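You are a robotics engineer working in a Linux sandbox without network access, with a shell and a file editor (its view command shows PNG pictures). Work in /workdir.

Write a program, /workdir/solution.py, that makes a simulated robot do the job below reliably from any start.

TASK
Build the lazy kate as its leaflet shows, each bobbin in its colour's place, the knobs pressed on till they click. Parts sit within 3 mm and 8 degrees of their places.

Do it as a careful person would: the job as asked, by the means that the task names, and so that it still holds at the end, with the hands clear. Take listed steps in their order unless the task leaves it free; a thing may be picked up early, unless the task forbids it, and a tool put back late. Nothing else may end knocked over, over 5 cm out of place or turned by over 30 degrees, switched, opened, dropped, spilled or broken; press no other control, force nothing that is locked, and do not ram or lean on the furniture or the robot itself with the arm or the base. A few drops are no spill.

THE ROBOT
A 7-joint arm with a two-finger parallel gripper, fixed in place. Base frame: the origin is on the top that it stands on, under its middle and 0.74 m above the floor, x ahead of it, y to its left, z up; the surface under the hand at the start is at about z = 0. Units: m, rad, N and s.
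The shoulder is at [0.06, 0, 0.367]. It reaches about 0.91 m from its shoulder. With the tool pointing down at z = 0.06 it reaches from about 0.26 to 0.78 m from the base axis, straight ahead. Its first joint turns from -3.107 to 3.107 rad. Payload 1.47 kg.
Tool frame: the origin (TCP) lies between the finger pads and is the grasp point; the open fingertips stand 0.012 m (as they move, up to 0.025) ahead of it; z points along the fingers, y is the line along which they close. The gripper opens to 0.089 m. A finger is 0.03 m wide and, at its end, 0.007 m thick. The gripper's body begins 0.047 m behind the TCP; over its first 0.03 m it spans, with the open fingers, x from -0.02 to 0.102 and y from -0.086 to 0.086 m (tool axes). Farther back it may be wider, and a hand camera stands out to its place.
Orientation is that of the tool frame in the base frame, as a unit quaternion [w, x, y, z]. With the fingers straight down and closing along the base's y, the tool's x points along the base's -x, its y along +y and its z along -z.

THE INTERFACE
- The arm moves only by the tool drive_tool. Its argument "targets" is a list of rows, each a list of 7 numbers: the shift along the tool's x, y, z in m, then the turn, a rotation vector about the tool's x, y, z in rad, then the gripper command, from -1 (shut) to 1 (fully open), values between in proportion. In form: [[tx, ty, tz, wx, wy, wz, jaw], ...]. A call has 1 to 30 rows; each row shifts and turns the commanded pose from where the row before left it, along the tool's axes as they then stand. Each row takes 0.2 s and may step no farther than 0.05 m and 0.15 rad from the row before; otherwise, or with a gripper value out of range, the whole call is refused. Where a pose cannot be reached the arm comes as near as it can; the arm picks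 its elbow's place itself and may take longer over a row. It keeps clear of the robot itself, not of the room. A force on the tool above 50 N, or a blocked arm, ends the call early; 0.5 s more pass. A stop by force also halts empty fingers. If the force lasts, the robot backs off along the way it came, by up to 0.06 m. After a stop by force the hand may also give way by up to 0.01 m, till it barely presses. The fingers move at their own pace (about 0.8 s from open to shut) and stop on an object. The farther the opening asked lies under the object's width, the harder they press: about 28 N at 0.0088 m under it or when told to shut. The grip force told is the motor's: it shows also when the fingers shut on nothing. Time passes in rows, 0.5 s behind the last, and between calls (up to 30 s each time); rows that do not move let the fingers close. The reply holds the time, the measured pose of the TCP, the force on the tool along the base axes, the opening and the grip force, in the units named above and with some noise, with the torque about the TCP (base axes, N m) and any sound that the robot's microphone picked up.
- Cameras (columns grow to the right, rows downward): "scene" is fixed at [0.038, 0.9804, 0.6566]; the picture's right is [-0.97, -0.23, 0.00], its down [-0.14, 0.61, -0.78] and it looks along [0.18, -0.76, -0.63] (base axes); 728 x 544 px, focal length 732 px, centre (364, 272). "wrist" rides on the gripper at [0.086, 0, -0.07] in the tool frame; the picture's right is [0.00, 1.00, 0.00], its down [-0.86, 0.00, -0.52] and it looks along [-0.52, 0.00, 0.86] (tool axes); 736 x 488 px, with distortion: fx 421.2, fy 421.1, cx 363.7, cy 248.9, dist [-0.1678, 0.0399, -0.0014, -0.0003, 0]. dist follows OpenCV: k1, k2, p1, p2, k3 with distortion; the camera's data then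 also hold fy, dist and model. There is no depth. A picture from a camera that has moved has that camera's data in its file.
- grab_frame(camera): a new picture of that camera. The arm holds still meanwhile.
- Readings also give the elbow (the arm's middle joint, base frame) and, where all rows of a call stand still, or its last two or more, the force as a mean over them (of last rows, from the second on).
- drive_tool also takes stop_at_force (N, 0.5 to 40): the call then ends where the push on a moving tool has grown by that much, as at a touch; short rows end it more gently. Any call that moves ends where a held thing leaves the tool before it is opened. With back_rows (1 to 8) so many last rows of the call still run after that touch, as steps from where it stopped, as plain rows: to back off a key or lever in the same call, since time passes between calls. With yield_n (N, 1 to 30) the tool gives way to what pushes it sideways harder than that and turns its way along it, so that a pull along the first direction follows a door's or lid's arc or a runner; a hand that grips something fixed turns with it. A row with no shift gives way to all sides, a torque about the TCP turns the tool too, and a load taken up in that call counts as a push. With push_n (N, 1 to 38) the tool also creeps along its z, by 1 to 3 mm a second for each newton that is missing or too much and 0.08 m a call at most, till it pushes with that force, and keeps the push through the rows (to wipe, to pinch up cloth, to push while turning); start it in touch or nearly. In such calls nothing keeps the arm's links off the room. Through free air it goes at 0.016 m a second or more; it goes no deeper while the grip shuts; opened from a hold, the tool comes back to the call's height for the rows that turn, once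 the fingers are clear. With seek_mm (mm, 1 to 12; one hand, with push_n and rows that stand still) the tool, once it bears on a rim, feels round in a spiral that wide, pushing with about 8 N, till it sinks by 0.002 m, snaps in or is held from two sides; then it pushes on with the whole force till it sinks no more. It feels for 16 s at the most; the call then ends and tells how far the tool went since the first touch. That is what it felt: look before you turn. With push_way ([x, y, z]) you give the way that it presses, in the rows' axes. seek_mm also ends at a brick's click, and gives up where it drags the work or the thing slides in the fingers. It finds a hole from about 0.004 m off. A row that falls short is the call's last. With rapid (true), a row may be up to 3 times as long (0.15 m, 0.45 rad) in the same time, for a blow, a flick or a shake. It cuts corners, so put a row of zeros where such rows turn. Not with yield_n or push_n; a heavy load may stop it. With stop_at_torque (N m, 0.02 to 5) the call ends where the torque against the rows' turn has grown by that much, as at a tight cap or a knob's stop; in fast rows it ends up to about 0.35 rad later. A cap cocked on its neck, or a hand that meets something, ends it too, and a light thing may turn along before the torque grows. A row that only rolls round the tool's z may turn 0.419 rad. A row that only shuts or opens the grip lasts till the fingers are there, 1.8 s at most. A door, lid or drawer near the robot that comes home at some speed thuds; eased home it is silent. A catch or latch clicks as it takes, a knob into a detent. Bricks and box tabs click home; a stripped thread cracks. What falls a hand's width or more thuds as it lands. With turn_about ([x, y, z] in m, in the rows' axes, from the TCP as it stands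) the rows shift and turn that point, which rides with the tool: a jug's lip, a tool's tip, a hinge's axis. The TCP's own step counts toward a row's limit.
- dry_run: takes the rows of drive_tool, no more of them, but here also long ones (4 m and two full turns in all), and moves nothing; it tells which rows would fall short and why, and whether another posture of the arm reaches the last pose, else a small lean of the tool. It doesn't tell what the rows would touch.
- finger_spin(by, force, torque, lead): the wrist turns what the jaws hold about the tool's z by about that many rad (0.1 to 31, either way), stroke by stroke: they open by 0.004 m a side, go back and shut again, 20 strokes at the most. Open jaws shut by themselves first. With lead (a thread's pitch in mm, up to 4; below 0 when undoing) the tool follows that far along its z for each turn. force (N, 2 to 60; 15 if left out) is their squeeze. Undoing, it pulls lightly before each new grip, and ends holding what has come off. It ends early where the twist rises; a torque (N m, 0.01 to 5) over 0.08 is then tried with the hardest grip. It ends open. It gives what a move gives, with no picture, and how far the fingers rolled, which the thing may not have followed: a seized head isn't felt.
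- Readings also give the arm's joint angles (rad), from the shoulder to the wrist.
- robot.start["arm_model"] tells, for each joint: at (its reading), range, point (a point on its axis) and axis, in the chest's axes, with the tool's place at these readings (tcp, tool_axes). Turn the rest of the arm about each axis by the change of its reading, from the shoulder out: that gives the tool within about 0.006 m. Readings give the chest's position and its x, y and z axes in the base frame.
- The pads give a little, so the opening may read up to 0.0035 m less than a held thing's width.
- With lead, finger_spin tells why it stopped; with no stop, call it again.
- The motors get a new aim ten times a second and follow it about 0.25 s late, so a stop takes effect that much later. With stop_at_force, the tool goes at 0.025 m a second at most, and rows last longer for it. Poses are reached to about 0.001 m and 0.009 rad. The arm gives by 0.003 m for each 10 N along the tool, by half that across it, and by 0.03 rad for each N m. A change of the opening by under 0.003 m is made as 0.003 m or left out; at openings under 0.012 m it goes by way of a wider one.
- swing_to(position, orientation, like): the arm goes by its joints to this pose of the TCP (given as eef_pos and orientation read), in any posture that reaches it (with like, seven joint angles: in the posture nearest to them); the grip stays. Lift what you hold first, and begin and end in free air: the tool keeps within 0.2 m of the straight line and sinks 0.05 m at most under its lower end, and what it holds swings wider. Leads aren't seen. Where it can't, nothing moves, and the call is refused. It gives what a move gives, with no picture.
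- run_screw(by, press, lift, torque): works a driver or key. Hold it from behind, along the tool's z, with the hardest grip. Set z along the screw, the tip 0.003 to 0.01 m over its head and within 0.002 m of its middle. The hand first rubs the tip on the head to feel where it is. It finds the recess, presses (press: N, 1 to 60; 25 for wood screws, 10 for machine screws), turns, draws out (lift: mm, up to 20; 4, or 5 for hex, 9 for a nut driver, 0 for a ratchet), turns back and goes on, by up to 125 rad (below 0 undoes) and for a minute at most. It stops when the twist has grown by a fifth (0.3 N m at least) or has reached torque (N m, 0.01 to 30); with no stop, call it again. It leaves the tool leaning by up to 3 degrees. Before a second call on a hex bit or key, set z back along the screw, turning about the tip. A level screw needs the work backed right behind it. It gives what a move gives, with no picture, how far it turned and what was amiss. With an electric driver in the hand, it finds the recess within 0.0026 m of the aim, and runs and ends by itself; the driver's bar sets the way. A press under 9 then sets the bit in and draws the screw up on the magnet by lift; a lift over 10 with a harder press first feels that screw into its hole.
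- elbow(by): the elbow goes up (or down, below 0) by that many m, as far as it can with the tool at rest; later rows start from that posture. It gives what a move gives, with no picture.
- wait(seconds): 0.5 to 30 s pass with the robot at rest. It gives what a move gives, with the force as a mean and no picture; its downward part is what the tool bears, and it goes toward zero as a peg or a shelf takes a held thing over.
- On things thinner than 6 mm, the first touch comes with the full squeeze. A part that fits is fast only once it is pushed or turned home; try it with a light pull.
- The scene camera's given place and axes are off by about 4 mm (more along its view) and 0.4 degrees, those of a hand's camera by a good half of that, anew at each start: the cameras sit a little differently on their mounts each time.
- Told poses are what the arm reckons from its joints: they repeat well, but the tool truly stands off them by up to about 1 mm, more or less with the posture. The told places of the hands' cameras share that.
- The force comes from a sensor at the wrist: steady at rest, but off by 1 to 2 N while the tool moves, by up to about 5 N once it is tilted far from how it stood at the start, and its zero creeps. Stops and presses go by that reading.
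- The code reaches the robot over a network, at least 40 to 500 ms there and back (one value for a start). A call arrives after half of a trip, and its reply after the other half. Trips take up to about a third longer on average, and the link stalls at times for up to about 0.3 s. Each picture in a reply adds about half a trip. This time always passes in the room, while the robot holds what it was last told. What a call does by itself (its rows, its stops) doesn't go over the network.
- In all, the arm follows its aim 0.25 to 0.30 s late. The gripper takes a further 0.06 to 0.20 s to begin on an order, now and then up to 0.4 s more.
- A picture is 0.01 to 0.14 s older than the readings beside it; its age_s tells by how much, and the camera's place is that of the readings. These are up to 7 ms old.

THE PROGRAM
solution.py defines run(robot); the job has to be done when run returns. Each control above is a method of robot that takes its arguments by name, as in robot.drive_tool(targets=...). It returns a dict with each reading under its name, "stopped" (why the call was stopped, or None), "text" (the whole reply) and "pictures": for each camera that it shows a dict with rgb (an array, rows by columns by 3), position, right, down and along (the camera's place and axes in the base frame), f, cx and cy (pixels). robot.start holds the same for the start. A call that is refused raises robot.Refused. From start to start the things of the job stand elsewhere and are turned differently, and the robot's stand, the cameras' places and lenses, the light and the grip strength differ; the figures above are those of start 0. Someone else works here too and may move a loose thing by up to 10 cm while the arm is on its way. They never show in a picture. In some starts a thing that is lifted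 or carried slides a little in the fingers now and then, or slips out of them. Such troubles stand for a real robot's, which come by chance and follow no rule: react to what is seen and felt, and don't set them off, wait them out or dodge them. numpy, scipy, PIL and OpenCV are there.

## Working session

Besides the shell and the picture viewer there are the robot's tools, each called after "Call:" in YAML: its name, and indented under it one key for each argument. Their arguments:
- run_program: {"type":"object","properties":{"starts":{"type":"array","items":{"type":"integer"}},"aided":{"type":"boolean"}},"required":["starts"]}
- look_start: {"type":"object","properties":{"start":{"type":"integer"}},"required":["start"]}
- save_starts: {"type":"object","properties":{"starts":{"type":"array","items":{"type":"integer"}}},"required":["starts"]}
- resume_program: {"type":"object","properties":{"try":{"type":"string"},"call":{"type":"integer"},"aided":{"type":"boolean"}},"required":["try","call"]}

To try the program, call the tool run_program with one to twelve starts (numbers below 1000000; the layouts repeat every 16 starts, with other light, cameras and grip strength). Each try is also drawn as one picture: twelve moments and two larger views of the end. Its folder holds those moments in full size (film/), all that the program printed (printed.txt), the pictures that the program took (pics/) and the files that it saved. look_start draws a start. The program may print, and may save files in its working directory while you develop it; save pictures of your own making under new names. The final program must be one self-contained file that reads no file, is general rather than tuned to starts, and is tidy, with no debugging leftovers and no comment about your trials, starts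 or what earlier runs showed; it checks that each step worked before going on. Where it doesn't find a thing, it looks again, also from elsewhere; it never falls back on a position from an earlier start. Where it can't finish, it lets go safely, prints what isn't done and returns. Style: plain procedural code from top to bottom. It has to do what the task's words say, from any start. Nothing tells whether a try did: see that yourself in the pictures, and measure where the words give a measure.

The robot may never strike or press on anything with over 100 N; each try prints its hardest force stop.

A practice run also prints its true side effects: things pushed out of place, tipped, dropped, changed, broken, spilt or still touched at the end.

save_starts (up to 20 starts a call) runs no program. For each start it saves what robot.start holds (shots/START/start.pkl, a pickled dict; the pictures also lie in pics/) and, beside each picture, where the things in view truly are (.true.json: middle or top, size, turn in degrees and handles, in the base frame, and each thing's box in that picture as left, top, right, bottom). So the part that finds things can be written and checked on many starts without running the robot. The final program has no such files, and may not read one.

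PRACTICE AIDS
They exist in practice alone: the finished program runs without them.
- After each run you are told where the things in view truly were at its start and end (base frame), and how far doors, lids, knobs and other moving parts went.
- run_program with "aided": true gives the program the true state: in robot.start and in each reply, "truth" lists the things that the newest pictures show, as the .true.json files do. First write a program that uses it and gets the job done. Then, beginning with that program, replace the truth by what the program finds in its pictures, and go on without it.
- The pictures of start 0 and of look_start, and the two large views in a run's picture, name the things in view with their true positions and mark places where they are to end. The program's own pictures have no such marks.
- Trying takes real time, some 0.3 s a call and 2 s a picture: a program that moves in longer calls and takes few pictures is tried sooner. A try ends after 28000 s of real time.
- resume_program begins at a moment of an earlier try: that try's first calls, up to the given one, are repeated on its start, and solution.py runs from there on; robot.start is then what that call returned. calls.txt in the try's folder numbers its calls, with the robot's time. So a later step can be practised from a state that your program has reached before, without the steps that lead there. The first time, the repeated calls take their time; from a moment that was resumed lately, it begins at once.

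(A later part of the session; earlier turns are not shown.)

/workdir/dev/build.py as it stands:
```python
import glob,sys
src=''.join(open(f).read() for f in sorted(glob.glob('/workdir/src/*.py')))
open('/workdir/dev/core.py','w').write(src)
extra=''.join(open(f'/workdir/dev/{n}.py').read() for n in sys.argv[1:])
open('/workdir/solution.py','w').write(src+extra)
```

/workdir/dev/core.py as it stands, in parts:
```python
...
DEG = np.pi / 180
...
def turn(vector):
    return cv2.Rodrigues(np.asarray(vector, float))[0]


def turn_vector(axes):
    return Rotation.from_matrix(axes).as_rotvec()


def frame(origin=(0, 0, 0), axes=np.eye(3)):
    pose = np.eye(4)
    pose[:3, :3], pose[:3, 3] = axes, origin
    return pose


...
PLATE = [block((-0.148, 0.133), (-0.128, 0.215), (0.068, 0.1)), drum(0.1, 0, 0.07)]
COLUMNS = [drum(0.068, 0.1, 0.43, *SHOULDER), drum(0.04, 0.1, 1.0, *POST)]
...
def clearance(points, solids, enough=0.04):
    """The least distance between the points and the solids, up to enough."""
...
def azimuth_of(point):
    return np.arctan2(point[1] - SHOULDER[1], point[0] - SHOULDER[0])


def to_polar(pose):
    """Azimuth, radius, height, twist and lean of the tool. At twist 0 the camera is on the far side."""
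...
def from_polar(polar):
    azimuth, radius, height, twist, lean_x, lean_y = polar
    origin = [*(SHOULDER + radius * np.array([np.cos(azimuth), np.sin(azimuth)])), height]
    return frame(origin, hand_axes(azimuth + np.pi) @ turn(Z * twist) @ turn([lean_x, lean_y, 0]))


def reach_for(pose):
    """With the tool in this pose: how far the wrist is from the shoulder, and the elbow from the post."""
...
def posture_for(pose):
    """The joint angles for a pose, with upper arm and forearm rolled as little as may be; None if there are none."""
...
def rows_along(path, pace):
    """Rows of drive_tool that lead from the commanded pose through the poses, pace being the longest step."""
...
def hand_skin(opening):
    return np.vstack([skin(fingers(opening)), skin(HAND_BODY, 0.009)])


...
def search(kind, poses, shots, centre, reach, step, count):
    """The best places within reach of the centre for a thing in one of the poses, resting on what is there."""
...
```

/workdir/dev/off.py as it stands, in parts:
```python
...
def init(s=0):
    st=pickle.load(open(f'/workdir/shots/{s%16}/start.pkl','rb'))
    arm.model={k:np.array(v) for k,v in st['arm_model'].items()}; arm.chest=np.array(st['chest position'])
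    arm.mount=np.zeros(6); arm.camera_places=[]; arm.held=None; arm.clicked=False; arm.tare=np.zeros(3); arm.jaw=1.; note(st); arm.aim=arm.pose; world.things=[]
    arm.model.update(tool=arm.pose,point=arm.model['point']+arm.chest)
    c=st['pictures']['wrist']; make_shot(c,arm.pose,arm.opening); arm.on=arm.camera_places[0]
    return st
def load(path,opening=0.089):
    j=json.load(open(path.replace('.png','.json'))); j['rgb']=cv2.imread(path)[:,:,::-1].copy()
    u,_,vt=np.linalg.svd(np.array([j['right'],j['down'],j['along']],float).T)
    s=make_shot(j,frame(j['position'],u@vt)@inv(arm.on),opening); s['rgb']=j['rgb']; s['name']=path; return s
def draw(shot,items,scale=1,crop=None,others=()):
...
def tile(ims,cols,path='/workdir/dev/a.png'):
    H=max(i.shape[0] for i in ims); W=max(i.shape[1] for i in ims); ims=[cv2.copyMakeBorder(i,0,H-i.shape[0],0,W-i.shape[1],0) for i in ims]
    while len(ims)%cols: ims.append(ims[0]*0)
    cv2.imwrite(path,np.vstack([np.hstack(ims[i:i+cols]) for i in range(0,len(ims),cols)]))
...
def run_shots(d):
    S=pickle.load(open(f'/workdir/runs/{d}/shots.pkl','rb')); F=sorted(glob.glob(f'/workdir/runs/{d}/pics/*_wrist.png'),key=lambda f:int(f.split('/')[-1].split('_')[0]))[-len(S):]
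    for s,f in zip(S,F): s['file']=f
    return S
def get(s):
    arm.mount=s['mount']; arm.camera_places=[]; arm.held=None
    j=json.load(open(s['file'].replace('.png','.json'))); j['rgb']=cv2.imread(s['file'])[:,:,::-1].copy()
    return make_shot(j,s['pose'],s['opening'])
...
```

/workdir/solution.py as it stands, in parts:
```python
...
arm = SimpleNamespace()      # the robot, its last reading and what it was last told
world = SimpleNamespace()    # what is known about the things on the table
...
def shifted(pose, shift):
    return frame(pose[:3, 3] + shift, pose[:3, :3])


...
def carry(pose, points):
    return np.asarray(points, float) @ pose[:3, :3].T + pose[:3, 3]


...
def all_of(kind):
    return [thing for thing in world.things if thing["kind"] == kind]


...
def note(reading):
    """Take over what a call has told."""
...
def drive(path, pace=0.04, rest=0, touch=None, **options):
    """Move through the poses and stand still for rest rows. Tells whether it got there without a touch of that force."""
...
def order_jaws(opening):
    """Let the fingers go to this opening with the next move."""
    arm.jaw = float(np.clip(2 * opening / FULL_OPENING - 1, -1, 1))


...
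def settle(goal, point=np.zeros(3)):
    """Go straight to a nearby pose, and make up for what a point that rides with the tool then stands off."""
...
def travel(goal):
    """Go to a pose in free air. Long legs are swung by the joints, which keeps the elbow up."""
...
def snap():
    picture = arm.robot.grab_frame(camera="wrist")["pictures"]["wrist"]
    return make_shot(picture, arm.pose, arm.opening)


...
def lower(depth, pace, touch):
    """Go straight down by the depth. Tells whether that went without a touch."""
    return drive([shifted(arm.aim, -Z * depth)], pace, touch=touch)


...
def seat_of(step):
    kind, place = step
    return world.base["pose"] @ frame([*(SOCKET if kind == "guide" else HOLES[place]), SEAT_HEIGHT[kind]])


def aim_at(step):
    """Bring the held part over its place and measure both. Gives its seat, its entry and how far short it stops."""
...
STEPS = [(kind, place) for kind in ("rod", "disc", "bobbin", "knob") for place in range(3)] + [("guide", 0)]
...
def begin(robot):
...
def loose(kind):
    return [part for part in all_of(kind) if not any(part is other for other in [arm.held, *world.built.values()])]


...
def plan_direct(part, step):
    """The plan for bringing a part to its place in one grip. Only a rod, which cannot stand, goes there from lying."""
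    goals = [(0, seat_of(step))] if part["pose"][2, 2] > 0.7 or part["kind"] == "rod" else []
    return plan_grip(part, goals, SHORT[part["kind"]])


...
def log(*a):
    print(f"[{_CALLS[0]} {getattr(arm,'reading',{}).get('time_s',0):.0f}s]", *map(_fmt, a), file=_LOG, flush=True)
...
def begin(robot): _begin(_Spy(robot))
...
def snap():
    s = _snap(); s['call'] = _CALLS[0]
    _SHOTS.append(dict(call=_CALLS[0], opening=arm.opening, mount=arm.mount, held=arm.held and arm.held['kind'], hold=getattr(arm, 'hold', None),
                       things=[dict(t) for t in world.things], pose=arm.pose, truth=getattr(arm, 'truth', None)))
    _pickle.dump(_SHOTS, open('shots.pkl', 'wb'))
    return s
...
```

```bash
cd /workdir && cat > dev/mkres.py <<'EOF'
"""usage: mkres.py run call exp  -> builds solution.py that restores the state of the last shot at or before call and runs dev/exp.py's experiment(robot)"""
import sys,pickle,base64,subprocess,numpy as np
sys.path.insert(0,'/workdir/dev')
run,call,exp=sys.argv[1],int(sys.argv[2]),sys.argv[3]
S=pickle.load(open(f'/workdir/runs/{run}/shots.pkl','rb'))
i=max(k for k,s in enumerate(S) if s['call']<=call); s=dict(S[i]); s.pop('truth')
if s['held'] and i+1<len(S): s['hold']=S[i+1]['hold'] if not S[i+1]['held'] else s['hold']
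st=pickle.load(open('/workdir/shots/0/start.pkl','rb')); st={k:v for k,v in st.items() if k!='pictures'}
subprocess.run(['python3','/workdir/dev/build.py','debug'])
blob=base64.b64encode(pickle.dumps((s,st))).decode()
open('/workdir/solution.py','a').write(f'''
import base64 as _b
def restore(robot):
    s, st = _pickle.loads(_b.b64decode("{blob}"))
    now = robot.start
    class R:
        start = st; Refused = robot.Refused
        def __getattr__(self, n): return getattr(robot, n)
    begin(R()); _CALLS[0] = {call}
    note(now); arm.aim = arm.pose; arm.mount = s['mount']; world.things = s['things']; world.base = all_of('base')[0]; world.surveyed = True
    world.colours = [np.array(c, float) for c in ((170, 40, 40), (200, 190, 160), (40, 60, 130))]
    for step in STEPS:
        for p in all_of(step[0]):
            if norm((p['pose'] - seat_of(step))[:3, 3]) < 0.004: world.built[step] = p; world.done.add(step)
    order_jaws(arm.opening)
    if s['held']:
        arm.held = loose(s['held'])[0] if len(loose(s['held'])) == 1 else min(loose(s['held']), key=lambda p: plan_direct(p, [q for q in STEPS if q not in world.done][0])[0])
        arm.hold = arm.taken = s['hold']; arm.jaw = -1.0
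'''+open(f'/workdir/dev/{exp}.py').read()+'''
def run(robot):
    try: restore(robot); experiment()
    except Exception:
        import traceback; log('CRASH', traceback.format_exc()[-900:])
''')
EOF
cat > dev/e_seek.py <<'EOF'
def experiment():
    step = ('guide', 0); seat, entry, short = aim_at(step)
    for off in ([0, 0], [2, 0], [0, 2], [-2, -1], [1.5, -2.5], [-3, 2]):
        travel(shifted(entry, Z * 0.024) @ inv(arm.hold))
        settle(shifted(entry, np.r_[off, 8] / 1000) @ inv(arm.hold), arm.hold[:3, 3])
        lower(0.016, 0.002, 2)
        log('touch', off, ((arm.pose @ arm.hold)[:3, 3] - entry[:3, 3]) * 1000, arm.force, arm.reading['torque'])
        note(arm.robot.wait(seconds=0.6)); log('  rest', arm.force, arm.reading['torque'])
        way = (arm.aim[:3, :3].T @ -Z).tolist()
        note(arm.robot.drive_tool(targets=[[0] * 6 + [-1]] * 3, push_n=5, seek_mm=4, push_way=way))
        log('seek', ((arm.pose @ arm.hold)[:3, 3] - entry[:3, 3]) * 1000, arm.force, arm.reading['text'][:400])
        arm.aim = arm.pose
        drive([shifted(arm.aim, Z * 0.045)], 0.005)
        s = snap(); log('truth', [(t['centre'], t['tilt'], t['yaw']) for t in arm.truth if t['name'] in ('yarn guide', 'kate base')], carry(arm.pose @ arm.hold, Z * .058) * 1000)
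EOF
python3 dev/mkres.py 017_start42 345 e_seek
```

```text
(no output)
```

Call:
resume_program:
  try: "017_start42"
  call: 345
  aided: true

```text
start 42: the program ran to its end; ended at 825 s after 58 calls; force stops 0; side effects: kate guide is still touched; picture: runs/018_start42/film.png
truly, at the start (base frame, m): kate base middle [0.283, 0.014, 0.017], turned -93.0 degrees; bobbin rod middle [0.382, -0.22, 0.087], turned -90.0 degrees; leather brake disc middle [0.302, -0.218, 0.01], turned -90.0 degrees; plying bobbin middle [0.36, 0.268, 0.056], turned 135.0 degrees; bobbin rod middle [0.382, -0.29, 0.087], turned -90.0 degrees; leather brake disc middle [0.302, -0.29, 0.01], turned -90.0 degrees; plying bobbin middle [0.306, 0.379, 0.056], turned 68.0 degrees; bobbin rod middle [0.382, -0.36, 0.087], turned -90.0 degrees; leather brake disc middle [0.302, -0.362, 0.01], turned -90.0 degrees; plying bobbin middle [0.24, 0.252, 0.056], turned 112.0 degrees; yarn guide middle [0.378, 0.388, 0.068], turned -93.0 degrees; rod knob middle [0.238, -0.249, 0.019], turned -90.0 degrees; rod knob middle [0.255, -0.292, 0.019], turned -93.0 degrees; rod knob middle [0.203, -0.388, 0.019], turned 88.0 degrees; lazy kate tray middle [0.3, 0.33, 0.015], turned -93.0 degrees; lazy kate leaflet middle [0.547, 0.01, 0.133], turned -90.0 degrees
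truly, at the end (base frame, m): kate base middle [0.283, 0.014, 0.017], turned -93.0 degrees; plying bobbin middle [0.306, 0.108, 0.1], turned 118.0 degrees; plying bobbin middle [0.302, 0.013, 0.1], turned 3.0 degrees; plying bobbin middle [0.294, -0.082, 0.1], turned 33.0 degrees; yarn guide middle [0.225, 0.021, 0.126], turned -94.0 degrees; rod knob middle [0.301, 0.013, 0.167], turned -33.0 degrees; rod knob middle [0.295, -0.082, 0.167], turned 69.0 degrees; lazy kate leaflet middle [0.547, 0.01, 0.133], turned -90.0 degrees; lazy kate tray middle [0.302, -0.29, 0.016], turned -90.0 degrees; lazy kate tray middle [0.3, 0.33, 0.015], turned -93.0 degrees
```

```bash
cd /workdir && grep -v "settle" runs/018_start42/log.txt | cut -c1-520
```

```text
[349 673s] hold 0.89 [-0.2 -0.1 -0.2] -0.1 0.90 [-0.3 -0.2 -0. ] -0.1
[349 673s] locate base 0.96 [0.37, 0.41, 0.0]
[352 679s] touch [0 0] [-0.38, -0.29, -1.26] [0.0, 0.5, 0.1] [-0.05 0.01 0.00]
[353 680s]   rest [-0.13, 0.46, 0.2] [-0.04 0.01 0.00]
[354 680s]   ! drive_tool {'the tool went since the first touch': [0.0034, -0.0023, -0.0008], 'stopped in row 3': 'it sank and bears again, or is held from two sides; the commanded pose is now the measured one'}
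[354 698s] seek [6.6, -1.84, -15.71] [-0.61, 0.17, 4.51] time_s: 698.2 eef_pos: [0.2468, 0.0136, 0.108] orientation: [-0.01, 0.997, -0.041, -0.07] force: [0.0, 1.1, 0.8] mean force: [-0.61, 0.17, 4.51] torque: [-0.07, -0.05, 0.0] gripper_width: 0.0175 grip_force: 27.8 joint angles: [0.255, -0.311, -0.281, 3.117, -0.134, 0.466, 0.201] elbow: [0.023, -0.0249, 0.661] joints allow a turn about the tool's z of: [3.142, -3.84] the tool went since the first to
[356 701s] truth [([0.283, 0.014, 0.017], 0, -93.0) ([0.243, 0.015, 0.12], 3, -94.0)] [244.11, 16.36, 121.06]
[362 708s] touch [2 0] [1.66, 0.44, 0.15] [0.4, -0.5, 0.7] [0.00 0.06 0.01]
[363 710s]   rest [0.27, -0.4, 0.44] [-0.02 0.09 0.01]
[364 710s]   ! drive_tool {'the tool went since the first touch': [0.0047, -0.0043, -0.002]}
[364 727s] seek [8.08, -2.91, -1.94] [0.43, -0.61, 5.11] time_s: 726.8 eef_pos: [0.2509, 0.0126, 0.1217] orientation: [-0.008, 0.996, -0.017, -0.084] force: [3.1, 7.9, 4.5] mean force: [0.43, -0.61, 5.11] torque: [0.55, -0.12, -0.06] gripper_width: 0.0173 grip_force: 27.7 joint angles: [0.073, -0.349, -0.033, 3.077, 0.026, 0.583, 0.052] elbow: [0.0091, -0.005, 0.66] joints allow a turn about the tool's z of: [3.142, -3.84] the tool went since the first 
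[366 729s] truth [([0.283, 0.014, 0.017], 0, -93.0) ([0.242, 0.012, 0.134], 7, -91.0)] [244.43, 13.37, 132.57]
[372 737s] touch [0 2] [0.52, 2.51, -0.76] [0.2, 0.8, 1.0] [-0.08 0.08 0.03]
[373 738s]   rest [0.08, 0.42, 0.38] [-0.05 0.02 0.01]
[374 738s]   ! drive_tool {'the tool went since the first touch': [0.003, -0.0051, -0.0021]}
[374 756s] seek [4.51, -2.24, -3.06] [0.37, -0.22, 5.27] time_s: 755.5 eef_pos: [0.2473, 0.0137, 0.1206] orientation: [-0.006, 0.996, -0.026, -0.084] force: [1.2, 2.8, 6.4] mean force: [0.37, -0.22, 5.27] torque: [0.19, 0.06, -0.01] gripper_width: 0.0173 grip_force: 27.9 joint angles: [0.068, -0.36, -0.016, 3.089, 0.037, 0.578, 0.072] elbow: [0.006, -0.005, 0.6601] joints allow a turn about the tool's z of: [3.142, -3.84] the tool went since the first t
[376 758s] truth [([0.283, 0.014, 0.017], 0, -93.0) ([0.237, 0.014, 0.135], 10, -92.0)] [242.31, 15.21, 131.75]
[381 765s] touch [-2 -1] [-1.67, -1.17, -2.55] [-0.4, 0.2, 0.9] [0.00 -0.03 -0.01]
[382 766s]   rest [-0.06, 0.15, 0.54] [-0.04 -0.05 0.01]
[383 766s]   ! drive_tool {'the tool went since the first touch': [-0.0047, 0.001, -0.0126], 'stopped in row 3': 'it sank and bears again, or is held from two sides; the commanded pose is now the measured one'}
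[383 778s] seek [-5.98, 0.8, -14.95] [0.39, -0.15, 4.38] time_s: 778.2 eef_pos: [0.237, 0.0169, 0.1087] orientation: [-0.005, 0.996, -0.025, -0.085] force: [0.2, 0.1, 0.2] mean force: [0.39, -0.15, 4.38] torque: [0.0, 0.01, 0.01] gripper_width: 0.0173 grip_force: 26.9 joint angles: [0.08, -0.321, -0.002, 3.124, 0.054, 0.51, 0.079] elbow: [0.017, -0.004, 0.662] joints allow a turn about the tool's z of: [2.793, -3.84] the tool went since the first touch:
[385 781s] truth [([0.283, 0.014, 0.017], 0, -93.0) ([0.224, 0.017, 0.126], 17, -93.0)] [233.89, 17.74, 121.75]
[390 788s] touch [1.50 -2.50] [1.65, -2.23, -5.15] [0.0, 0.2, 0.5] [-0.04 0.03 0.02]
[391 789s]   rest [-0.08, 0.12, 0.31] [-0.03 0.04 0.02]
[392 789s]   ! drive_tool {'the tool went since the first touch': [-0.0035, 0.0015, -0.0101], 'stopped in row 3': 'it sank and bears again, or is held from two sides; the commanded pose is now the measured one'}
[392 794s] seek [0.68, -1.22, -15.61] [0.06, 0.11, 3.66] time_s: 793.8 eef_pos: [0.2424, 0.0153, 0.1081] orientation: [-0.003, 0.997, -0.028, -0.078] force: [-0.2, 0.1, 0.7] mean force: [0.06, 0.11, 3.66] torque: [0.0, 0.01, 0.0] gripper_width: 0.0173 grip_force: 27.9 joint angles: [0.07, -0.311, 0.003, 3.119, 0.047, 0.487, 0.084] elbow: [0.0212, -0.003, 0.6619] joints allow a turn about the tool's z of: [2.793, -3.84] the tool went since the first touc
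[394 796s] truth [([0.283, 0.014, 0.017], 0, -93.0) ([0.227, 0.016, 0.127], 20, -93.0)] [238.91, 16.51, 121.08]
[399 803s] touch [-3 2] [-3.32, 1.63, -8.04] [0.1, 0.5, 0.1] [-0.07 0.00 0.02]
[400 804s]   rest [0.19, 0.34, 0.06] [-0.05 0.00 0.02]
[401 804s]   ! drive_tool {'the tool went since the first touch': [0.0008, 0.0018, -0.0001]}
[401 822s] seek [-0.91, 4.14, -15.17] [-1.14, 0.23, 5.34] time_s: 822.3 eef_pos: [0.2417, 0.0205, 0.1085] orientation: [-0.004, 0.996, -0.033, -0.083] force: [0.4, 0.3, 4.0] mean force: [-1.14, 0.23, 5.34] torque: [-0.05, -0.07, -0.02] gripper_width: 0.0173 grip_force: 27.3 joint angles: [0.086, -0.307, 0.014, 3.112, 0.07, 0.501, 0.099] elbow: [0.0221, -0.003, 0.6619] joints allow a turn about the tool's z of: [2.967, -4.014] the tool went since the firs
[403 825s] truth [([0.283, 0.014, 0.017], 0, -93.0) ([0.225, 0.021, 0.126], 21, -94.0)] [238.06, 21.63, 120.66]
```

```bash
cd /workdir/dev && cat > t27.py <<'EOF'
from off import *
core.log=lambda *a:None
init(0); ims=[]
for d,calls in (('017_start44',(331,341,511,519)),('017_start42',(332,345)),('016_start34',(356,372)),('017_start43',(396,410)),('017_start46',None)):
    S=run_shots(d)
    for c in calls or [s['call'] for s in S if s['held']=='guide'][:1]+[S[-3]['call']]:
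        i=[k for k,s in enumerate(S) if s['call']==c][0]; s=S[i]; sh=get(s)
        if s['held']:
            j=i+1
            while S[j]['held']: j+=1
            pose=sh['tool']@S[j]['hold']
        else: pose=[t['pose'] for t in S[min(i+1,len(S)-1)]['things'] if t['kind']=='guide'][0]
        sc=2 if s['held'] else 4
        ims.append(draw(sh,[('guide',pose)],sc,380))
tile(ims,4)
EOF
python3 t27.py
```

```text
(no output)
```

View /workdir/dev/a.png

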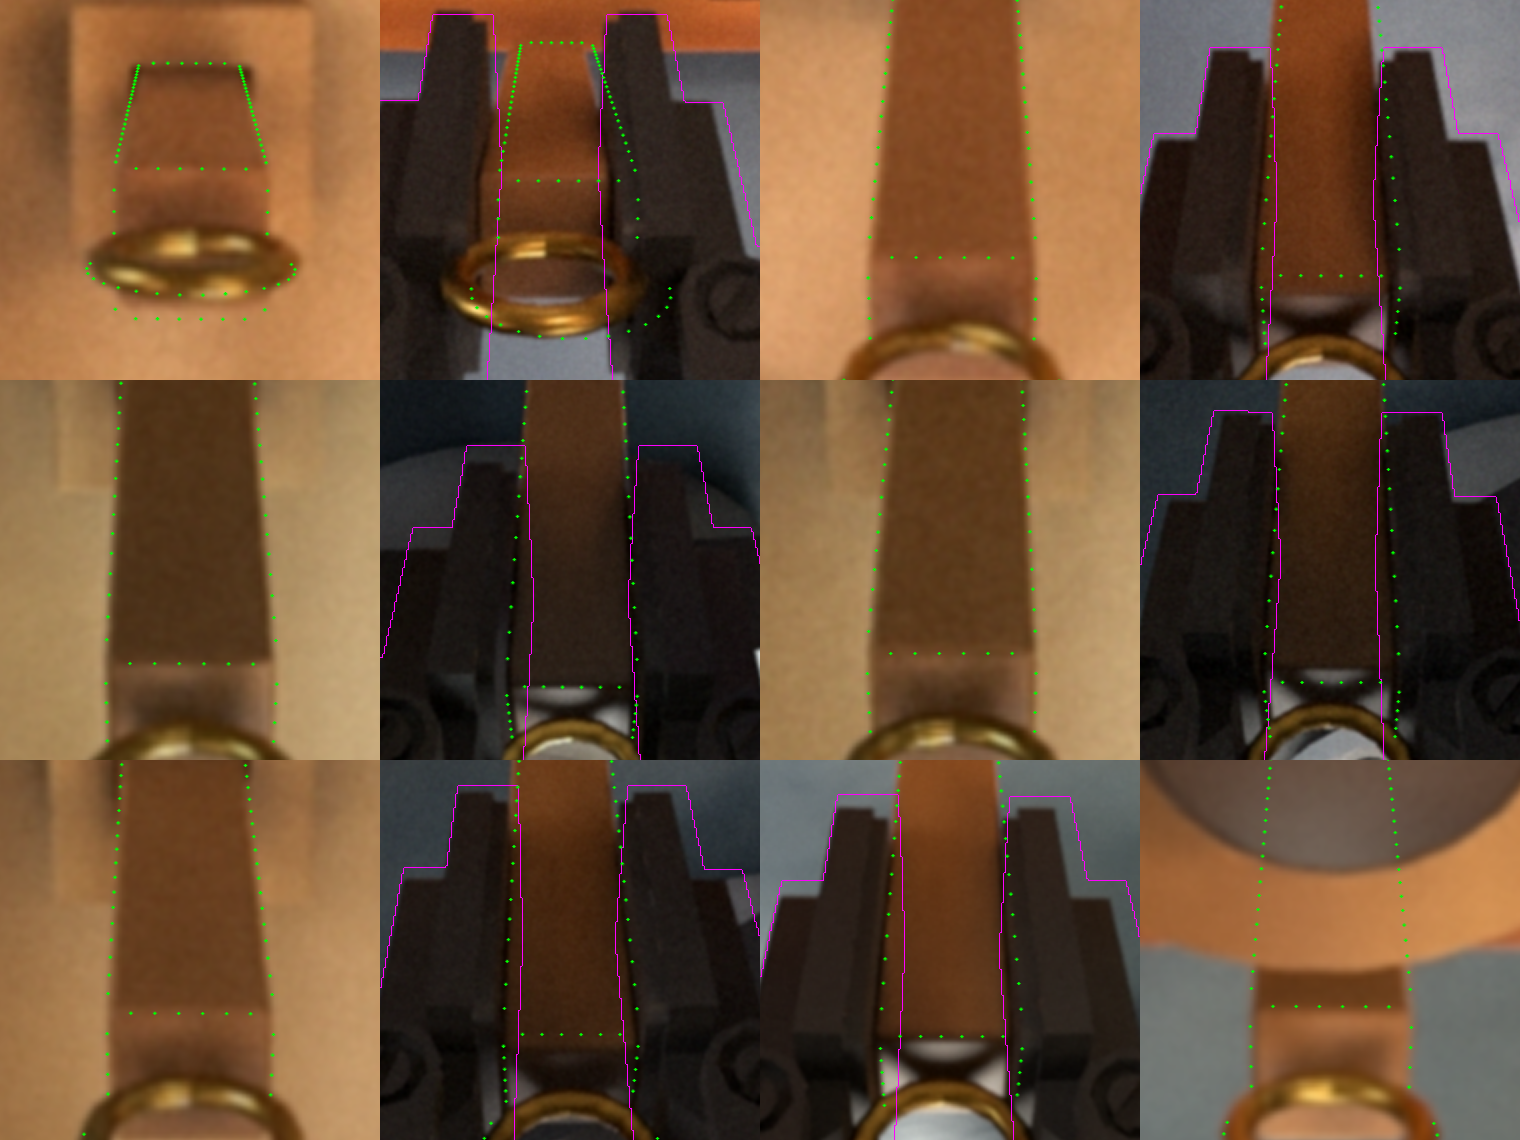

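```bash
cd /workdir && python3 - <<'EOF'
import glob,re
for d in sorted(glob.glob('runs/01[67]*')):
    out=[];cur=''
    for l in open(d+'/log.txt'):
        m=re.search(r"STEP \('(\w+)', (\d)\)",l)
        if m: cur=m.group(1)[0]
        m=re.search(r"hold ([-\d.]+) \[([^\]]*)\] ([-\d.]+) ([-\d.]+) \[([^\]]*)\]",l)
        if m:
            k=1 if float(m.group(4))<=float(m.group(1))+.08 else 4
            out.append(f"{cur}{float(m.group(k+1).split()[1]):.1f}")
    print(d[-7:],' '.join(out))
EOF
```

```text
start34 r1.4 r1.3 r1.5 d1.0 d1.1 d1.0 b1.1 b0.5 b0.8 k1.0 k1.0 k1.3 g0.2 g0.6
start36 r0.6 r0.6 r0.7 r1.0 d1.1 d1.0 d1.0 b0.8 b1.0 b1.2 k1.0 k0.8 k1.0 g0.1 g0.6
start38 r-0.4 r-0.5 r-0.5 d-0.3 d-0.3 d-0.2 b0.1 b-0.5 b-0.2 k-0.2 k-0.2 k-0.2 g0.0
start42 r-1.1 r-1.3 r-1.2 d-1.3 d-1.4 d-1.5 b-1.1 b-1.4 b-1.5 k-1.5 k-1.4 k-1.4 g-1.2
start43 r-0.3 r0.0 r-0.3 d-0.5 d-0.3 d-0.5 b-0.9 b-0.6 b-0.8 k-0.5 k-0.4 k-0.4 k-0.5 g-0.3 g-0.7
start44 r0.9 r0.9 r0.7 d0.7 d0.8 d0.8 b0.5 b0.9 b0.4 k1.0 k1.0 k1.0 g1.1 g1.6 g0.6 g0.6
start45 r-0.3 r-0.4 r-0.2 d-0.3 d-0.3 d-0.2 b0.2 b-0.1 b-0.1 k-0.3 k-0.2
start46 r-0.8 r-0.9 r-1.0 d-1.3 d-1.2 d-1.2 b-1.1 b-1.0 b-1.3 k-1.4 k-1.4 k-1.3 g-0.8
start47 r-0.6 r-0.6 r-0.5 d-0.6 d-0.6 d-0.6 b-0.4 b-0.6 b-0.3 k-0.7 k-0.7 k-0.7 g-0.4
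start48 r0.3 r0.2 r0.1 d0.5 d0.5 d0.4 b0.5 b0.5 b0.9 k0.4 k0.3 k0.1 k0.3 g-0.3
start49 r-1.0 r-0.9 r-0.8 d-0.7 d-0.8 d-0.8 b-0.8 b-1.0 b-0.2 k-0.9 k-0.9 k-0.9 g-0.8
start50 r-1.1 r-1.0 r-0.9 d-1.1 d-1.1 d-1.0 b-0.9 b-0.9 b-1.0 k-1.0 k-1.1 k-1.1 g-0.9
start51 r-0.6 r-0.4 r-0.3 d-0.5 d-0.5 d-0.6 b-0.1 b-0.5 b-0.3 k-0.8 k-0.7 k-0.7 g-0.4
```

```bash
cd /workdir && ls runs/017_start44/film; grep -n "47[0-2] " runs/017_start44/calls.txt; python3 - <<'EOF'
import pickle,numpy as np,sys
sys.path.insert(0,'dev')
from off import *
init(0)
S=pickle.load(open('/workdir/runs/017_start44/shots.pkl','rb'))
for s in S:
    if s['call'] in (453,469,495):
        P=s['pose']; print(s['call'],np.round(P,3)[:3],to_polar(P),reach_for(P)); j=posture_for(P); print(j)
        print([ (t['kind'],np.round(t['pose'][:3,3],3)) for t in s['things'] if t['kind'] in('guide','knob','holder')])
print(arm.model)
EOF
```

```text
00_0s.png
01_39s.png
02_111s.png
03_155s.png
04_196s.png
05_283s.png
06_350s.png
07_486s.png
08_601s.png
09_759s.png
10_1059s.png
11_1157s.png
470:470 975.7 s drive_tool
471:471 978.0 s drive_tool
472:472 979.7 s drive_tool
453 [[ 0.322  0.947  0.     0.277]
 [ 0.947 -0.322  0.003  0.653]
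 [ 0.003 -0.    -1.     0.068]] [1.24964350e+00 6.87763891e-01 6.83000000e-02 7.05174985e-03
 4.62141569e-04 2.79085493e-03] (np.float64(0.6132752325903196), np.float64(0.27156555942808275))
[1.24963959e+00 1.11790110e+00 4.85547046e-04 1.06410613e+00
 4.41413615e-04 9.56446886e-01 7.01477993e-03]
[('holder', array([0.369, 0.676, 0.006])), ('knob', array([0.321, 0.406, 0.154])), ('knob', array([0.312, 0.312, 0.154])), ('knob', array([0.303, 0.217, 0.154])), ('guide', array([0.257, 0.592, 0.014]))]
469 [[-0.473  0.799 -0.371  0.268]
 [ 0.627  0.601  0.495  0.583]
 [ 0.619  0.001 -0.785  0.073]] [ 1.22902188  0.61910834  0.0732     -0.9871677  -0.00154221  0.66752674] (np.float64(0.48806204389306407), np.float64(0.29295546850759935))
[ 0.47772263  0.97508631  0.70488926  1.83672564  0.27837173  0.29988059
 -1.60354881]
[('holder', array([0.369, 0.676, 0.006])), ('knob', array([0.321, 0.406, 0.154])), ('knob', array([0.312, 0.312, 0.154])), ('knob', array([0.303, 0.217, 0.154])), ('guide', array([0.223, 0.642, 0.014]))]
495 [[ 0.522 -0.8   -0.297  0.266]
 [-0.694 -0.601  0.397  0.585]
 [-0.495 -0.001 -0.869  0.074]] [ 1.23252341e+00  6.20144048e-01  7.35000000e-02  2.15889356e+00
  1.14394212e-03 -5.18151405e-01] (np.float64(0.49531679809404966), np.float64(0.2823148229790066))
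[0.95561608 0.80243989 0.22102858 1.7619292  0.73705254 0.46122901
 1.37216376]
[('holder', array([0.369, 0.676, 0.006])), ('knob', array([0.321, 0.406, 0.154])), ('knob', array([0.313, 0.312, 0.154])), ('knob', array([0.304, 0.217, 0.154])), ('guide', array([0.224, 0.642, 0.014]))]
{'at': array([ 0.93096, -0.1672 ,  0.10559,  2.27032,  0.02025,  1.03795,
       -2.11674]), 'range': array([[-3.05433,  3.05433],
       [-2.02458,  2.05949],
       [-3.05433,  3.05433],
       [-0.05236,  3.15905],
       [-3.05433,  3.05433],
       [-1.65806,  3.10669],
       [-3.05433,  3.05433]]), 'point': array([[ 6.000e-02, -2.000e-04,  3.671e-01],
       [ 6.000e-02, -2.000e-04,  3.671e-01],
       [ 3.090e-02, -3.930e-02,  6.561e-01],
       [ 5.720e-02,  5.300e-03,  6.647e-01],
       [ 2.295e-01,  2.918e-01,  5.574e-01],
       [ 2.295e-01,  2.918e-01,  5.574e-01],
       [ 2.689e-01,  3.567e-01,  4.603e-01]]), 'axis': array([[ 0.000e+00,  0.000e+00,  1.000e+00],
       [-8.022e-01,  5.971e-01,  0.000e+00],
       [-9.930e-02, -1.335e-01,  9.861e-01],
       [-8.598e-01,  5.104e-01, -1.750e-02],
       [ 4.472e-01,  7.359e-01, -5.084e-01],
       [-8.546e-01,  5.193e-01,  0.000e+00],
       [-2.000e-04, -4.000e-04, -1.000e+00]]), 'slides': array([False, False, False, False, False, False, False]), 'tcp': array([ 0.2689,  0.3569, -0.0566]), 'tool_axes': array([[-1.e+00,  1.e-04,  2.e-04],
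       [ 1.e-04,  1.e+00, -4.e-04],
       [-2.e-04, -4.e-04, -1.e+00]]), 'tool': array([[-1.    ,  0.    ,  0.    ,  0.269 ],
       [ 0.    ,  1.    ,  0.    ,  0.3569],
       [ 0.    ,  0.    , -1.    ,  0.3104],
       [ 0.    ,  0.    ,  0.    ,  1.    ]])}
```

View /workdir/runs/017_start44/film.png

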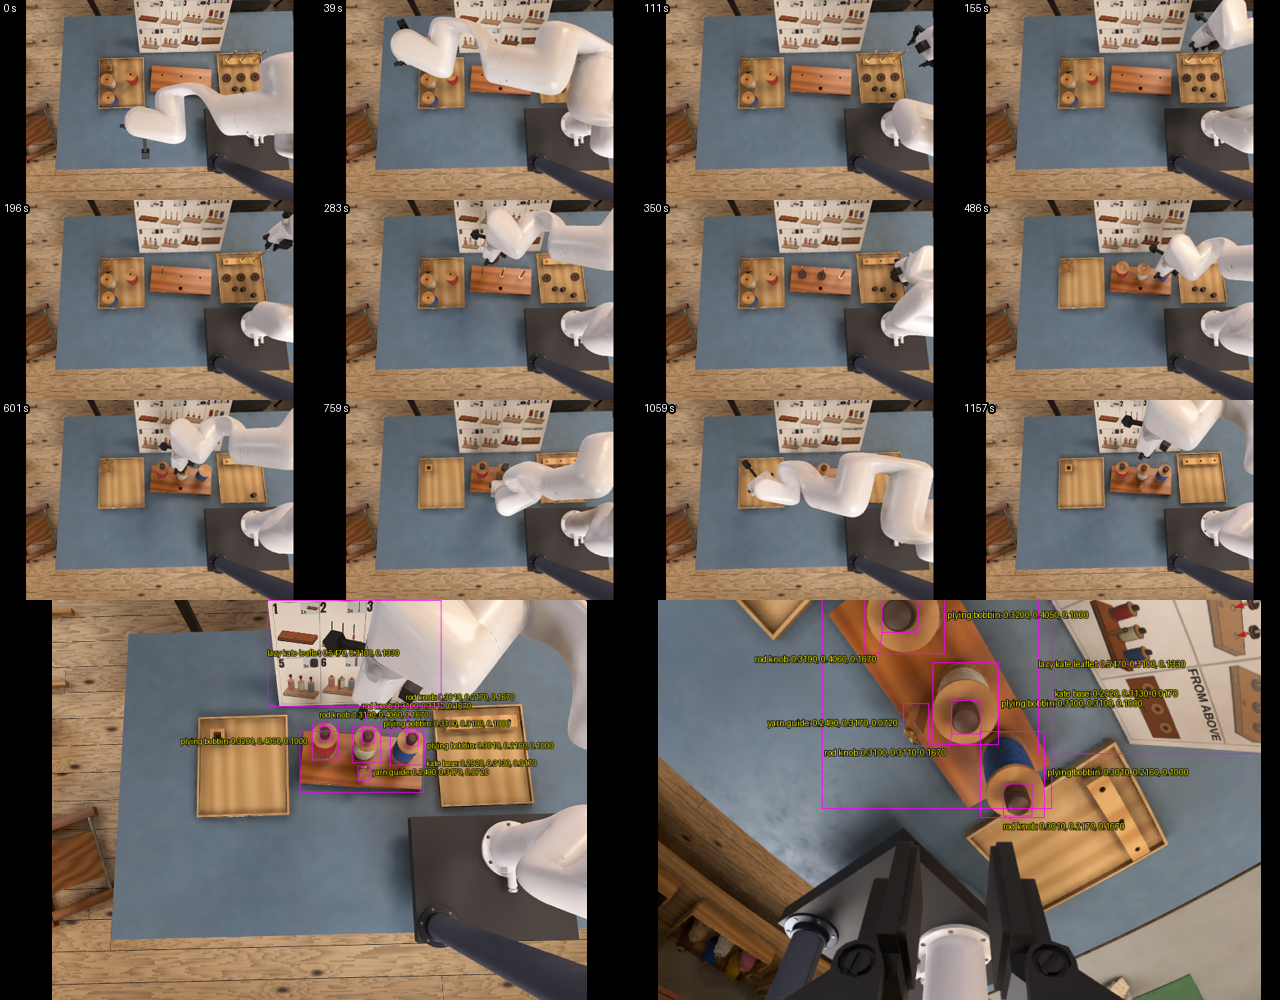

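```bash
cd /workdir && cat > dev/e_stuck.py <<'EOF'
def dry(path, pace=0.02):
    r = arm.robot.dry_run(targets=rows_along(path, pace)[0][:30]); return {k: v for k, v in r.items() if k not in ('text',)}
def experiment():
    log('at', arm.joints, to_polar(arm.pose), reach_for(arm.pose), arm.reading['elbow'], posture_for(arm.pose), arm.pose[:3, 2])
    out = turn(Z * azimuth_of(arm.pose[:3, 3]))
    log('down/up', dry([shifted(arm.aim, -Z * .04), shifted(arm.aim, Z * .03)]))
    for w in ([0, 0, 1], [1, 0, 1], [1, 0, 2], [0, 1, 1], [0, -1, 1]):
        log(w, dry([shifted(arm.aim, out @ w * .03)]))
    log(arm.robot.dry_run(targets=[[0, 0, -.01, 0, 0, 0, 0]])['text'])
EOF
python3 dev/mkres.py 017_start45 314 e_stuck; sed -n '312,321p' runs/017_start45/calls.txt
```

```text
312 715.4 s swing_to
313 716.7 s drive_tool
314 716.9 s grab_frame
315 717.9 s drive_tool
316 720.0 s drive_tool
317 721.1 s drive_tool
318 722.8 s drive_tool
319 724.3 s drive_tool
320 725.2 s drive_tool
321 726.1 s drive_tool
```

Call:
resume_program:
  try: "017_start45"
  call: 315
  aided: true

```text
start 45: the program ran to its end; ended at 717 s after 7 calls; force stops 0; side effects: none; picture: runs/019_start45/film.png
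truly, at the start (base frame, m): kate base middle [0.479, 0.08, 0.017], turned -138.0 degrees; bobbin rod middle [0.381, -0.131, 0.087], turned -136.0 degrees; leather brake disc middle [0.353, -0.087, 0.01], turned -124.0 degrees; plying bobbin middle [0.698, 0.191, 0.056], turned -67.0 degrees; bobbin rod middle [0.331, -0.18, 0.087], turned -136.0 degrees; leather brake disc middle [0.287, -0.149, 0.01], turned 128.0 degrees; plying bobbin middle [0.723, 0.359, 0.056], turned -135.0 degrees; bobbin rod middle [0.28, -0.228, 0.087], turned -136.0 degrees; leather brake disc middle [0.223, -0.172, 0.01], turned -136.0 degrees; plying bobbin middle [0.66, 0.302, 0.056], turned -101.0 degrees; yarn guide middle [0.812, 0.28, 0.068], turned -135.0 degrees; rod knob middle [0.161, -0.138, 0.019], turned -175.0 degrees; rod knob middle [0.236, -0.065, 0.019], turned 55.0 degrees; rod knob middle [0.197, -0.093, 0.019], turned -166.0 degrees
truly, at the end (base frame, m): kate base middle [0.479, 0.08, 0.017], turned -138.0 degrees; bobbin rod middle [0.501, 0.024, 0.039], turned -56.0 degrees; leather brake disc middle [0.405, -0.01, 0.038], turned -129.0 degrees; plying bobbin middle [0.561, 0.131, 0.1], turned -68.0 degrees; plying bobbin middle [0.491, 0.066, 0.1], turned -149.0 degrees; plying bobbin middle [0.416, 0.006, 0.097], turned -132.0 degrees; yarn guide middle [0.812, 0.28, 0.068], turned -135.0 degrees; rod knob middle [0.218, -0.166, 0.019], turned -167.0 degrees; rod knob middle [0.561, 0.13, 0.167], turned 68.0 degrees; rod knob middle [0.491, 0.066, 0.167], turned -121.0 degrees; lazy kate tray middle [0.275, -0.122, 0.016], turned -136.0 degrees
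```

```bash
cd /workdir && cut -c1-900 runs/019_start45/log.txt; grep -n "thud\|TROUBLE" runs/017_start45/log.txt | head -3
```

```text
[314 716s] at [-0.93, -0.1, 0.0, 3.08, -0.09, 0.42, -0.06] [-0.95, 0.16, 0.08, -0.17, -0.0, -0.26] (np.float64(0.15711000745799197), np.float64(0.25583673709199195)) [0.08 -0.02 0.66] [-0.95, -0.1, 0.03, 3.08, -0.09, 0.42, -0.06] [-0.18, 0.18, -0.97]
[315 716s]   ! dry_run {'every row is in reach': ''}
[315 716s] down/up {'stopped': None, 'every row is in reach': '', 'truth': [{'name': 'kate base', 'centre': [0.479, 0.08, 0.017], 'size': [0.3, 0.13, 0.034], 'yaw': -138.0, 'tilt': 0, 'foot_top_z': [0.0, 0.034]}, {'name': 'bobbin rod', 'centre': [0.501, 0.024, 0.039], 'size': [0.018, 0.018, 0.154], 'yaw': -56.0, 'tilt': 94, 'foot_top_z': [0.023, 0.056]}, {'name': 'leather brake disc', 'centre': [0.405, -0.01, 0.038], 'size': [0.044, 0.044, 0.008], 'yaw': -129.0, 'tilt': 0, 'foot_top_z': [0.034, 0.042]}, {'name': 'plying bobbin', 'centre': [0.561, 0.131, 0.1], 'size': [0.058, 0.058, 0.1], 'yaw': -68.0, 'tilt': 0, 'foot_top_z': [0.05, 0.15]}, {'name': 'bobbin rod', 'centre': [0.561, 0.13, 0.089], 'size': [0.018, 0.018, 0.154], 'yaw': -91.0, 'tilt': 0, 'foot_top_z': [0.012, 0.166]}, {'name': 'leather brake disc', 'centre': [0.561, 0.131, 0.046], 'size': [0.044, 0.044, 0.008], 'yaw': 164.0, 
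[316 716s]   ! dry_run {'every row is in reach': ''}
[316 716s] [0 0 1] {'stopped': None, 'every row is in reach': '', 'truth': [{'name': 'kate base', 'centre': [0.479, 0.08, 0.017], 'size': [0.3, 0.13, 0.034], 'yaw': -138.0, 'tilt': 0, 'foot_top_z': [0.0, 0.034]}, {'name': 'bobbin rod', 'centre': [0.501, 0.024, 0.039], 'size': [0.018, 0.018, 0.154], 'yaw': -56.0, 'tilt': 94, 'foot_top_z': [0.023, 0.056]}, {'name': 'leather brake disc', 'centre': [0.405, -0.01, 0.038], 'size': [0.044, 0.044, 0.008], 'yaw': -129.0, 'tilt': 0, 'foot_top_z': [0.034, 0.042]}, {'name': 'plying bobbin', 'centre': [0.561, 0.131, 0.1], 'size': [0.058, 0.058, 0.1], 'yaw': -68.0, 'tilt': 0, 'foot_top_z': [0.05, 0.15]}, {'name': 'bobbin rod', 'centre': [0.561, 0.13, 0.089], 'size': [0.018, 0.018, 0.154], 'yaw': -91.0, 'tilt': 0, 'foot_top_z': [0.012, 0.166]}, {'name': 'leather brake disc', 'centre': [0.561, 0.131, 0.046], 'size': [0.044, 0.044, 0.008], 'yaw': 164.0, 
[317 716s]   ! dry_run {'every row is in reach': ''}
[317 716s] [1 0 1] {'stopped': None, 'every row is in reach': '', 'truth': [{'name': 'kate base', 'centre': [0.479, 0.08, 0.017], 'size': [0.3, 0.13, 0.034], 'yaw': -138.0, 'tilt': 0, 'foot_top_z': [0.0, 0.034]}, {'name': 'bobbin rod', 'centre': [0.501, 0.024, 0.039], 'size': [0.018, 0.018, 0.154], 'yaw': -56.0, 'tilt': 94, 'foot_top_z': [0.023, 0.056]}, {'name': 'leather brake disc', 'centre': [0.405, -0.01, 0.038], 'size': [0.044, 0.044, 0.008], 'yaw': -129.0, 'tilt': 0, 'foot_top_z': [0.034, 0.042]}, {'name': 'plying bobbin', 'centre': [0.561, 0.131, 0.1], 'size': [0.058, 0.058, 0.1], 'yaw': -68.0, 'tilt': 0, 'foot_top_z': [0.05, 0.15]}, {'name': 'bobbin rod', 'centre': [0.561, 0.13, 0.089], 'size': [0.018, 0.018, 0.154], 'yaw': -91.0, 'tilt': 0, 'foot_top_z': [0.012, 0.166]}, {'name':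 'leather brake disc', 'centre': [0.561, 0.131, 0.046], 'size': [0.044, 0.044, 0.008], 'yaw': 164.0, 
[318 716s]   ! dry_run {'every row is in reach': ''}
[318 716s] [1 0 2] {'stopped': None, 'every row is in reach': '', 'truth': [{'name': 'kate base', 'centre': [0.479, 0.08, 0.017], 'size': [0.3, 0.13, 0.034], 'yaw': -138.0, 'tilt': 0, 'foot_top_z': [0.0, 0.034]}, {'name': 'bobbin rod', 'centre': [0.501, 0.024, 0.039], 'size': [0.018, 0.018, 0.154], 'yaw': -56.0, 'tilt': 94, 'foot_top_z': [0.023, 0.056]}, {'name': 'leather brake disc', 'centre': [0.405, -0.01, 0.038], 'size': [0.044, 0.044, 0.008], 'yaw': -129.0, 'tilt': 0, 'foot_top_z': [0.034, 0.042]}, {'name': 'plying bobbin', 'centre': [0.561, 0.131, 0.1], 'size': [0.058, 0.058, 0.1], 'yaw': -68.0, 'tilt': 0, 'foot_top_z': [0.05, 0.15]}, {'name': 'bobbin rod', 'centre': [0.561, 0.13, 0.089], 'size': [0.018, 0.018, 0.154], 'yaw': -91.0, 'tilt': 0, 'foot_top_z': [0.012, 0.166]}, {'name': 'leather brake disc', 'centre': [0.561, 0.131, 0.046], 'size': [0.044, 0.044, 0.008], 'yaw': 164.0, 
[319 716s]   ! dry_run {'would fall short': "row 1, 2, 3 (row 1: the arm would meet the robot's body; short by 0.005 m and 0.0 rad; another posture of the arm reaches the last pose)"}
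[319 716s] [0 1 1] {'stopped': None, 'would fall short': "row 1, 2, 3 (row 1: the arm would meet the robot's body; short by 0.005 m and 0.0 rad; another posture of the arm reaches the last pose)", 'truth': [{'name': 'kate base', 'centre': [0.479, 0.08, 0.017], 'size': [0.3, 0.13, 0.034], 'yaw': -138.0, 'tilt': 0, 'foot_top_z': [0.0, 0.034]}, {'name': 'bobbin rod', 'centre': [0.501, 0.024, 0.039], 'size': [0.018, 0.018, 0.154], 'yaw': -56.0, 'tilt': 94, 'foot_top_z': [0.023, 0.056]}, {'name': 'leather brake disc', 'centre': [0.405, -0.01, 0.038], 'size': [0.044, 0.044, 0.008], 'yaw': -129.0, 'tilt': 0, 'foot_top_z': [0.034, 0.042]}, {'name': 'plying bobbin', 'centre': [0.561, 0.131, 0.1], 'size': [0.058, 0.058, 0.1], 'yaw': -68.0, 'tilt': 0, 'foot_top_z': [0.05, 0.15]}, {'name': 'bobbin rod', 'centre': [0.561, 0.13, 0.089], 'size': [0.018, 0.018, 0.154], 'yaw': -91.0, 'tilt': 0, 'foot_top
[320 716s]   ! dry_run {'would fall short': "row 3 (row 3: the arm would meet the robot's body; short by 0.014 m and 0.0 rad; no clear posture reaches the last pose from here; it does with the tool turned by [0.349, -0.349, -0.14] rad about the base axes)"}
[320 716s] [0 -1 1] {'stopped': None, 'would fall short': "row 3 (row 3: the arm would meet the robot's body; short by 0.014 m and 0.0 rad; no clear posture reaches the last pose from here; it does with the tool turned by [0.349, -0.349, -0.14] rad about the base axes)", 'truth': [{'name': 'kate base', 'centre': [0.479, 0.08, 0.017], 'size': [0.3, 0.13, 0.034], 'yaw': -138.0, 'tilt': 0, 'foot_top_z': [0.0, 0.034]}, {'name': 'bobbin rod', 'centre': [0.501, 0.024, 0.039], 'size': [0.018, 0.018, 0.154], 'yaw': -56.0, 'tilt': 94, 'foot_top_z': [0.023, 0.056]}, {'name': 'leather brake disc', 'centre': [0.405, -0.01, 0.038], 'size': [0.044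, 0.044, 0.008], 'yaw': -129.0, 'tilt': 0, 'foot_top_z': [0.034, 0.042]}, {'name': 'plying bobbin', 'centre': [0.561, 0.131, 0.1], 'size': [0.058, 0.058, 0.1], 'yaw': -68.0, 'tilt': 0, 'foot_top_z': [0.05, 0.15]}, {'name': 'bobbin rod', 'centre': [0.561, 0.13
[321 716s]   ! dry_run {'every row is in reach': ''}
[321 716s] every row is in reach
194:[319 724s] TROUBLE the arm did not get to where it was sent
197:[321 726s] TROUBLE the arm did not get to where it was sent
200:[323 728s] TROUBLE the arm did not get to where it was sent
```

```bash
cd /workdir && cat > dev/e_margin.py <<'EOF'


def run(robot):
    import re, traceback
    try:
        begin(robot); drive([shifted(arm.aim, Z * max(0.44 - arm.aim[2, 3], 0))]); rng = np.random.default_rng(0); out = []
        for az in (-75, -50, -20, 10, 40, 65):
          for opening in (0.024, 0.06):
            order_jaws(opening); travel(from_polar([az * DEG, 0.36, 0.3, 0, 0, 0])); drive([arm.aim], rest=3)
            for n in range(14):
                twist = rng.uniform(-140, 140); z = rng.uniform(0.02, 0.12); tilt = rng.uniform(0, 40)
                axes = turn(turn(Z * az * DEG) @ Y * tilt * DEG) @ from_polar([az * DEG, .3, z, twist * DEG, 0, 0])[:3, :3]
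                poses = [frame(from_polar([az * DEG, r, z, 0, 0, 0])[:3, 3], axes) for r in np.linspace(0.34, 0.08, 66)]
                cl = [clearance(carry(p, hand_skin(opening)), PLATE + COLUMNS, .08) for p in poses]
                k = next((i for i, c in enumerate(cl) if c < 0.0), 65); poses = poses[max(k - 18, 0):k + 4]; cl = cl[max(k - 18, 0):k + 4]
                rows = []; s = arm.aim
                for p in poses:
                    rows.append([*map(float, s[:3, :3].T @ (p - s)[:3, 3]), *map(float, turn_vector(s[:3, :3].T @ p[:3, :3])), arm.jaw]); s = p
                r = robot.dry_run(targets=rows); t = r.get('would fall short')
                if t:
                    i = int(re.search(r'row (\d+)', t).group(1)) - 1
                    out.append((poses[i], opening, t))
                    log(az, opening, 'tw %.0f tilt %.0f z %.0f' % (twist, tilt, z * 1000), 'row', i, 'clear %.1f' % (cl[i] * 1000), 'plate %.1f' % (1000 * clearance(carry(poses[i], hand_skin(opening)), PLATE, .08)), 'span %.3f' % reach_for(poses[i])[0], t[t.index('(') + 7:][:45])
                else: log(az, opening, 'tw %.0f tilt %.0f z %.0f' % (twist, tilt, z * 1000), 'ok to', cl[-1] * 1000)
        _pickle.dump(out, open('limits.pkl', 'wb'))
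    except Exception: log('CRASH', traceback.format_exc()[-900:])
EOF
python3 dev/build.py debug e_margin
```

```text
(no output)
```

Call:
run_program:
  starts: [0]
  aided: true

```text
start 0: the program ran to its end; ended at 128 s after 206 calls; force stops 0; side effects: none; picture: runs/020_start0/film.png
truly, at the start (base frame, m): kate base middle [0.273, 0.214, 0.017], turned -99.0 degrees; bobbin rod middle [0.383, -0.024, 0.087], turned -90.0 degrees; leather brake disc middle [0.286, -0.032, 0.01], turned 82.0 degrees; plying bobbin middle [0.374, 0.497, 0.056], turned 43.0 degrees; bobbin rod middle [0.383, -0.094, 0.087], turned -90.0 degrees; leather brake disc middle [0.223, -0.093, 0.01], turned -88.0 degrees; plying bobbin middle [0.192, 0.581, 0.056], turned -93.0 degrees; bobbin rod middle [0.383, -0.164, 0.087], turned -90.0 degrees; leather brake disc middle [0.303, -0.166, 0.01], turned -90.0 degrees; plying bobbin middle [0.188, 0.484, 0.056], turned -68.0 degrees; yarn guide middle [0.337, 0.609, 0.068], turned -78.0 degrees; rod knob middle [0.228, -0.029, 0.019], turned -90.0 degrees; rod knob middle [0.224, -0.155, 0.019], turned 70.0 degrees; rod knob middle [0.16, -0.213, 0.013], turned -91.0 degrees; lazy kate tray middle [0.276, 0.533, 0.015], turned -78.0 degrees; lazy kate leaflet middle [0.554, 0.222, 0.133], turned -91.0 degrees
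truly, at the end (base frame, m): kate base middle [0.273, 0.214, 0.017], turned -99.0 degrees; bobbin rod middle [0.383, -0.024, 0.087], turned -90.0 degrees; leather brake disc middle [0.286, -0.032, 0.01], turned 82.0 degrees; plying bobbin middle [0.374, 0.497, 0.056], turned 43.0 degrees; bobbin rod middle [0.383, -0.094, 0.087], turned -90.0 degrees; leather brake disc middle [0.223, -0.093, 0.01], turned -88.0 degrees; plying bobbin middle [0.192, 0.581, 0.056], turned -93.0 degrees; bobbin rod middle [0.383, -0.164, 0.087], turned -90.0 degrees; leather brake disc middle [0.303, -0.166, 0.01], turned -90.0 degrees; plying bobbin middle [0.188, 0.484, 0.056], turned -68.0 degrees; yarn guide middle [0.337, 0.609, 0.068], turned -78.0 degrees; rod knob middle [0.228, -0.029, 0.019], turned -90.0 degrees; rod knob middle [0.224, -0.155, 0.019], turned 70.0 degrees; rod knob middle [0.16, -0.213, 0.013], turned -91.0 degrees; lazy kate tray middle [0.276, 0.533, 0.015], turned -78.0 degrees; lazy kate leaflet middle [0.554, 0.222, 0.133], turned -91.0 degrees
```

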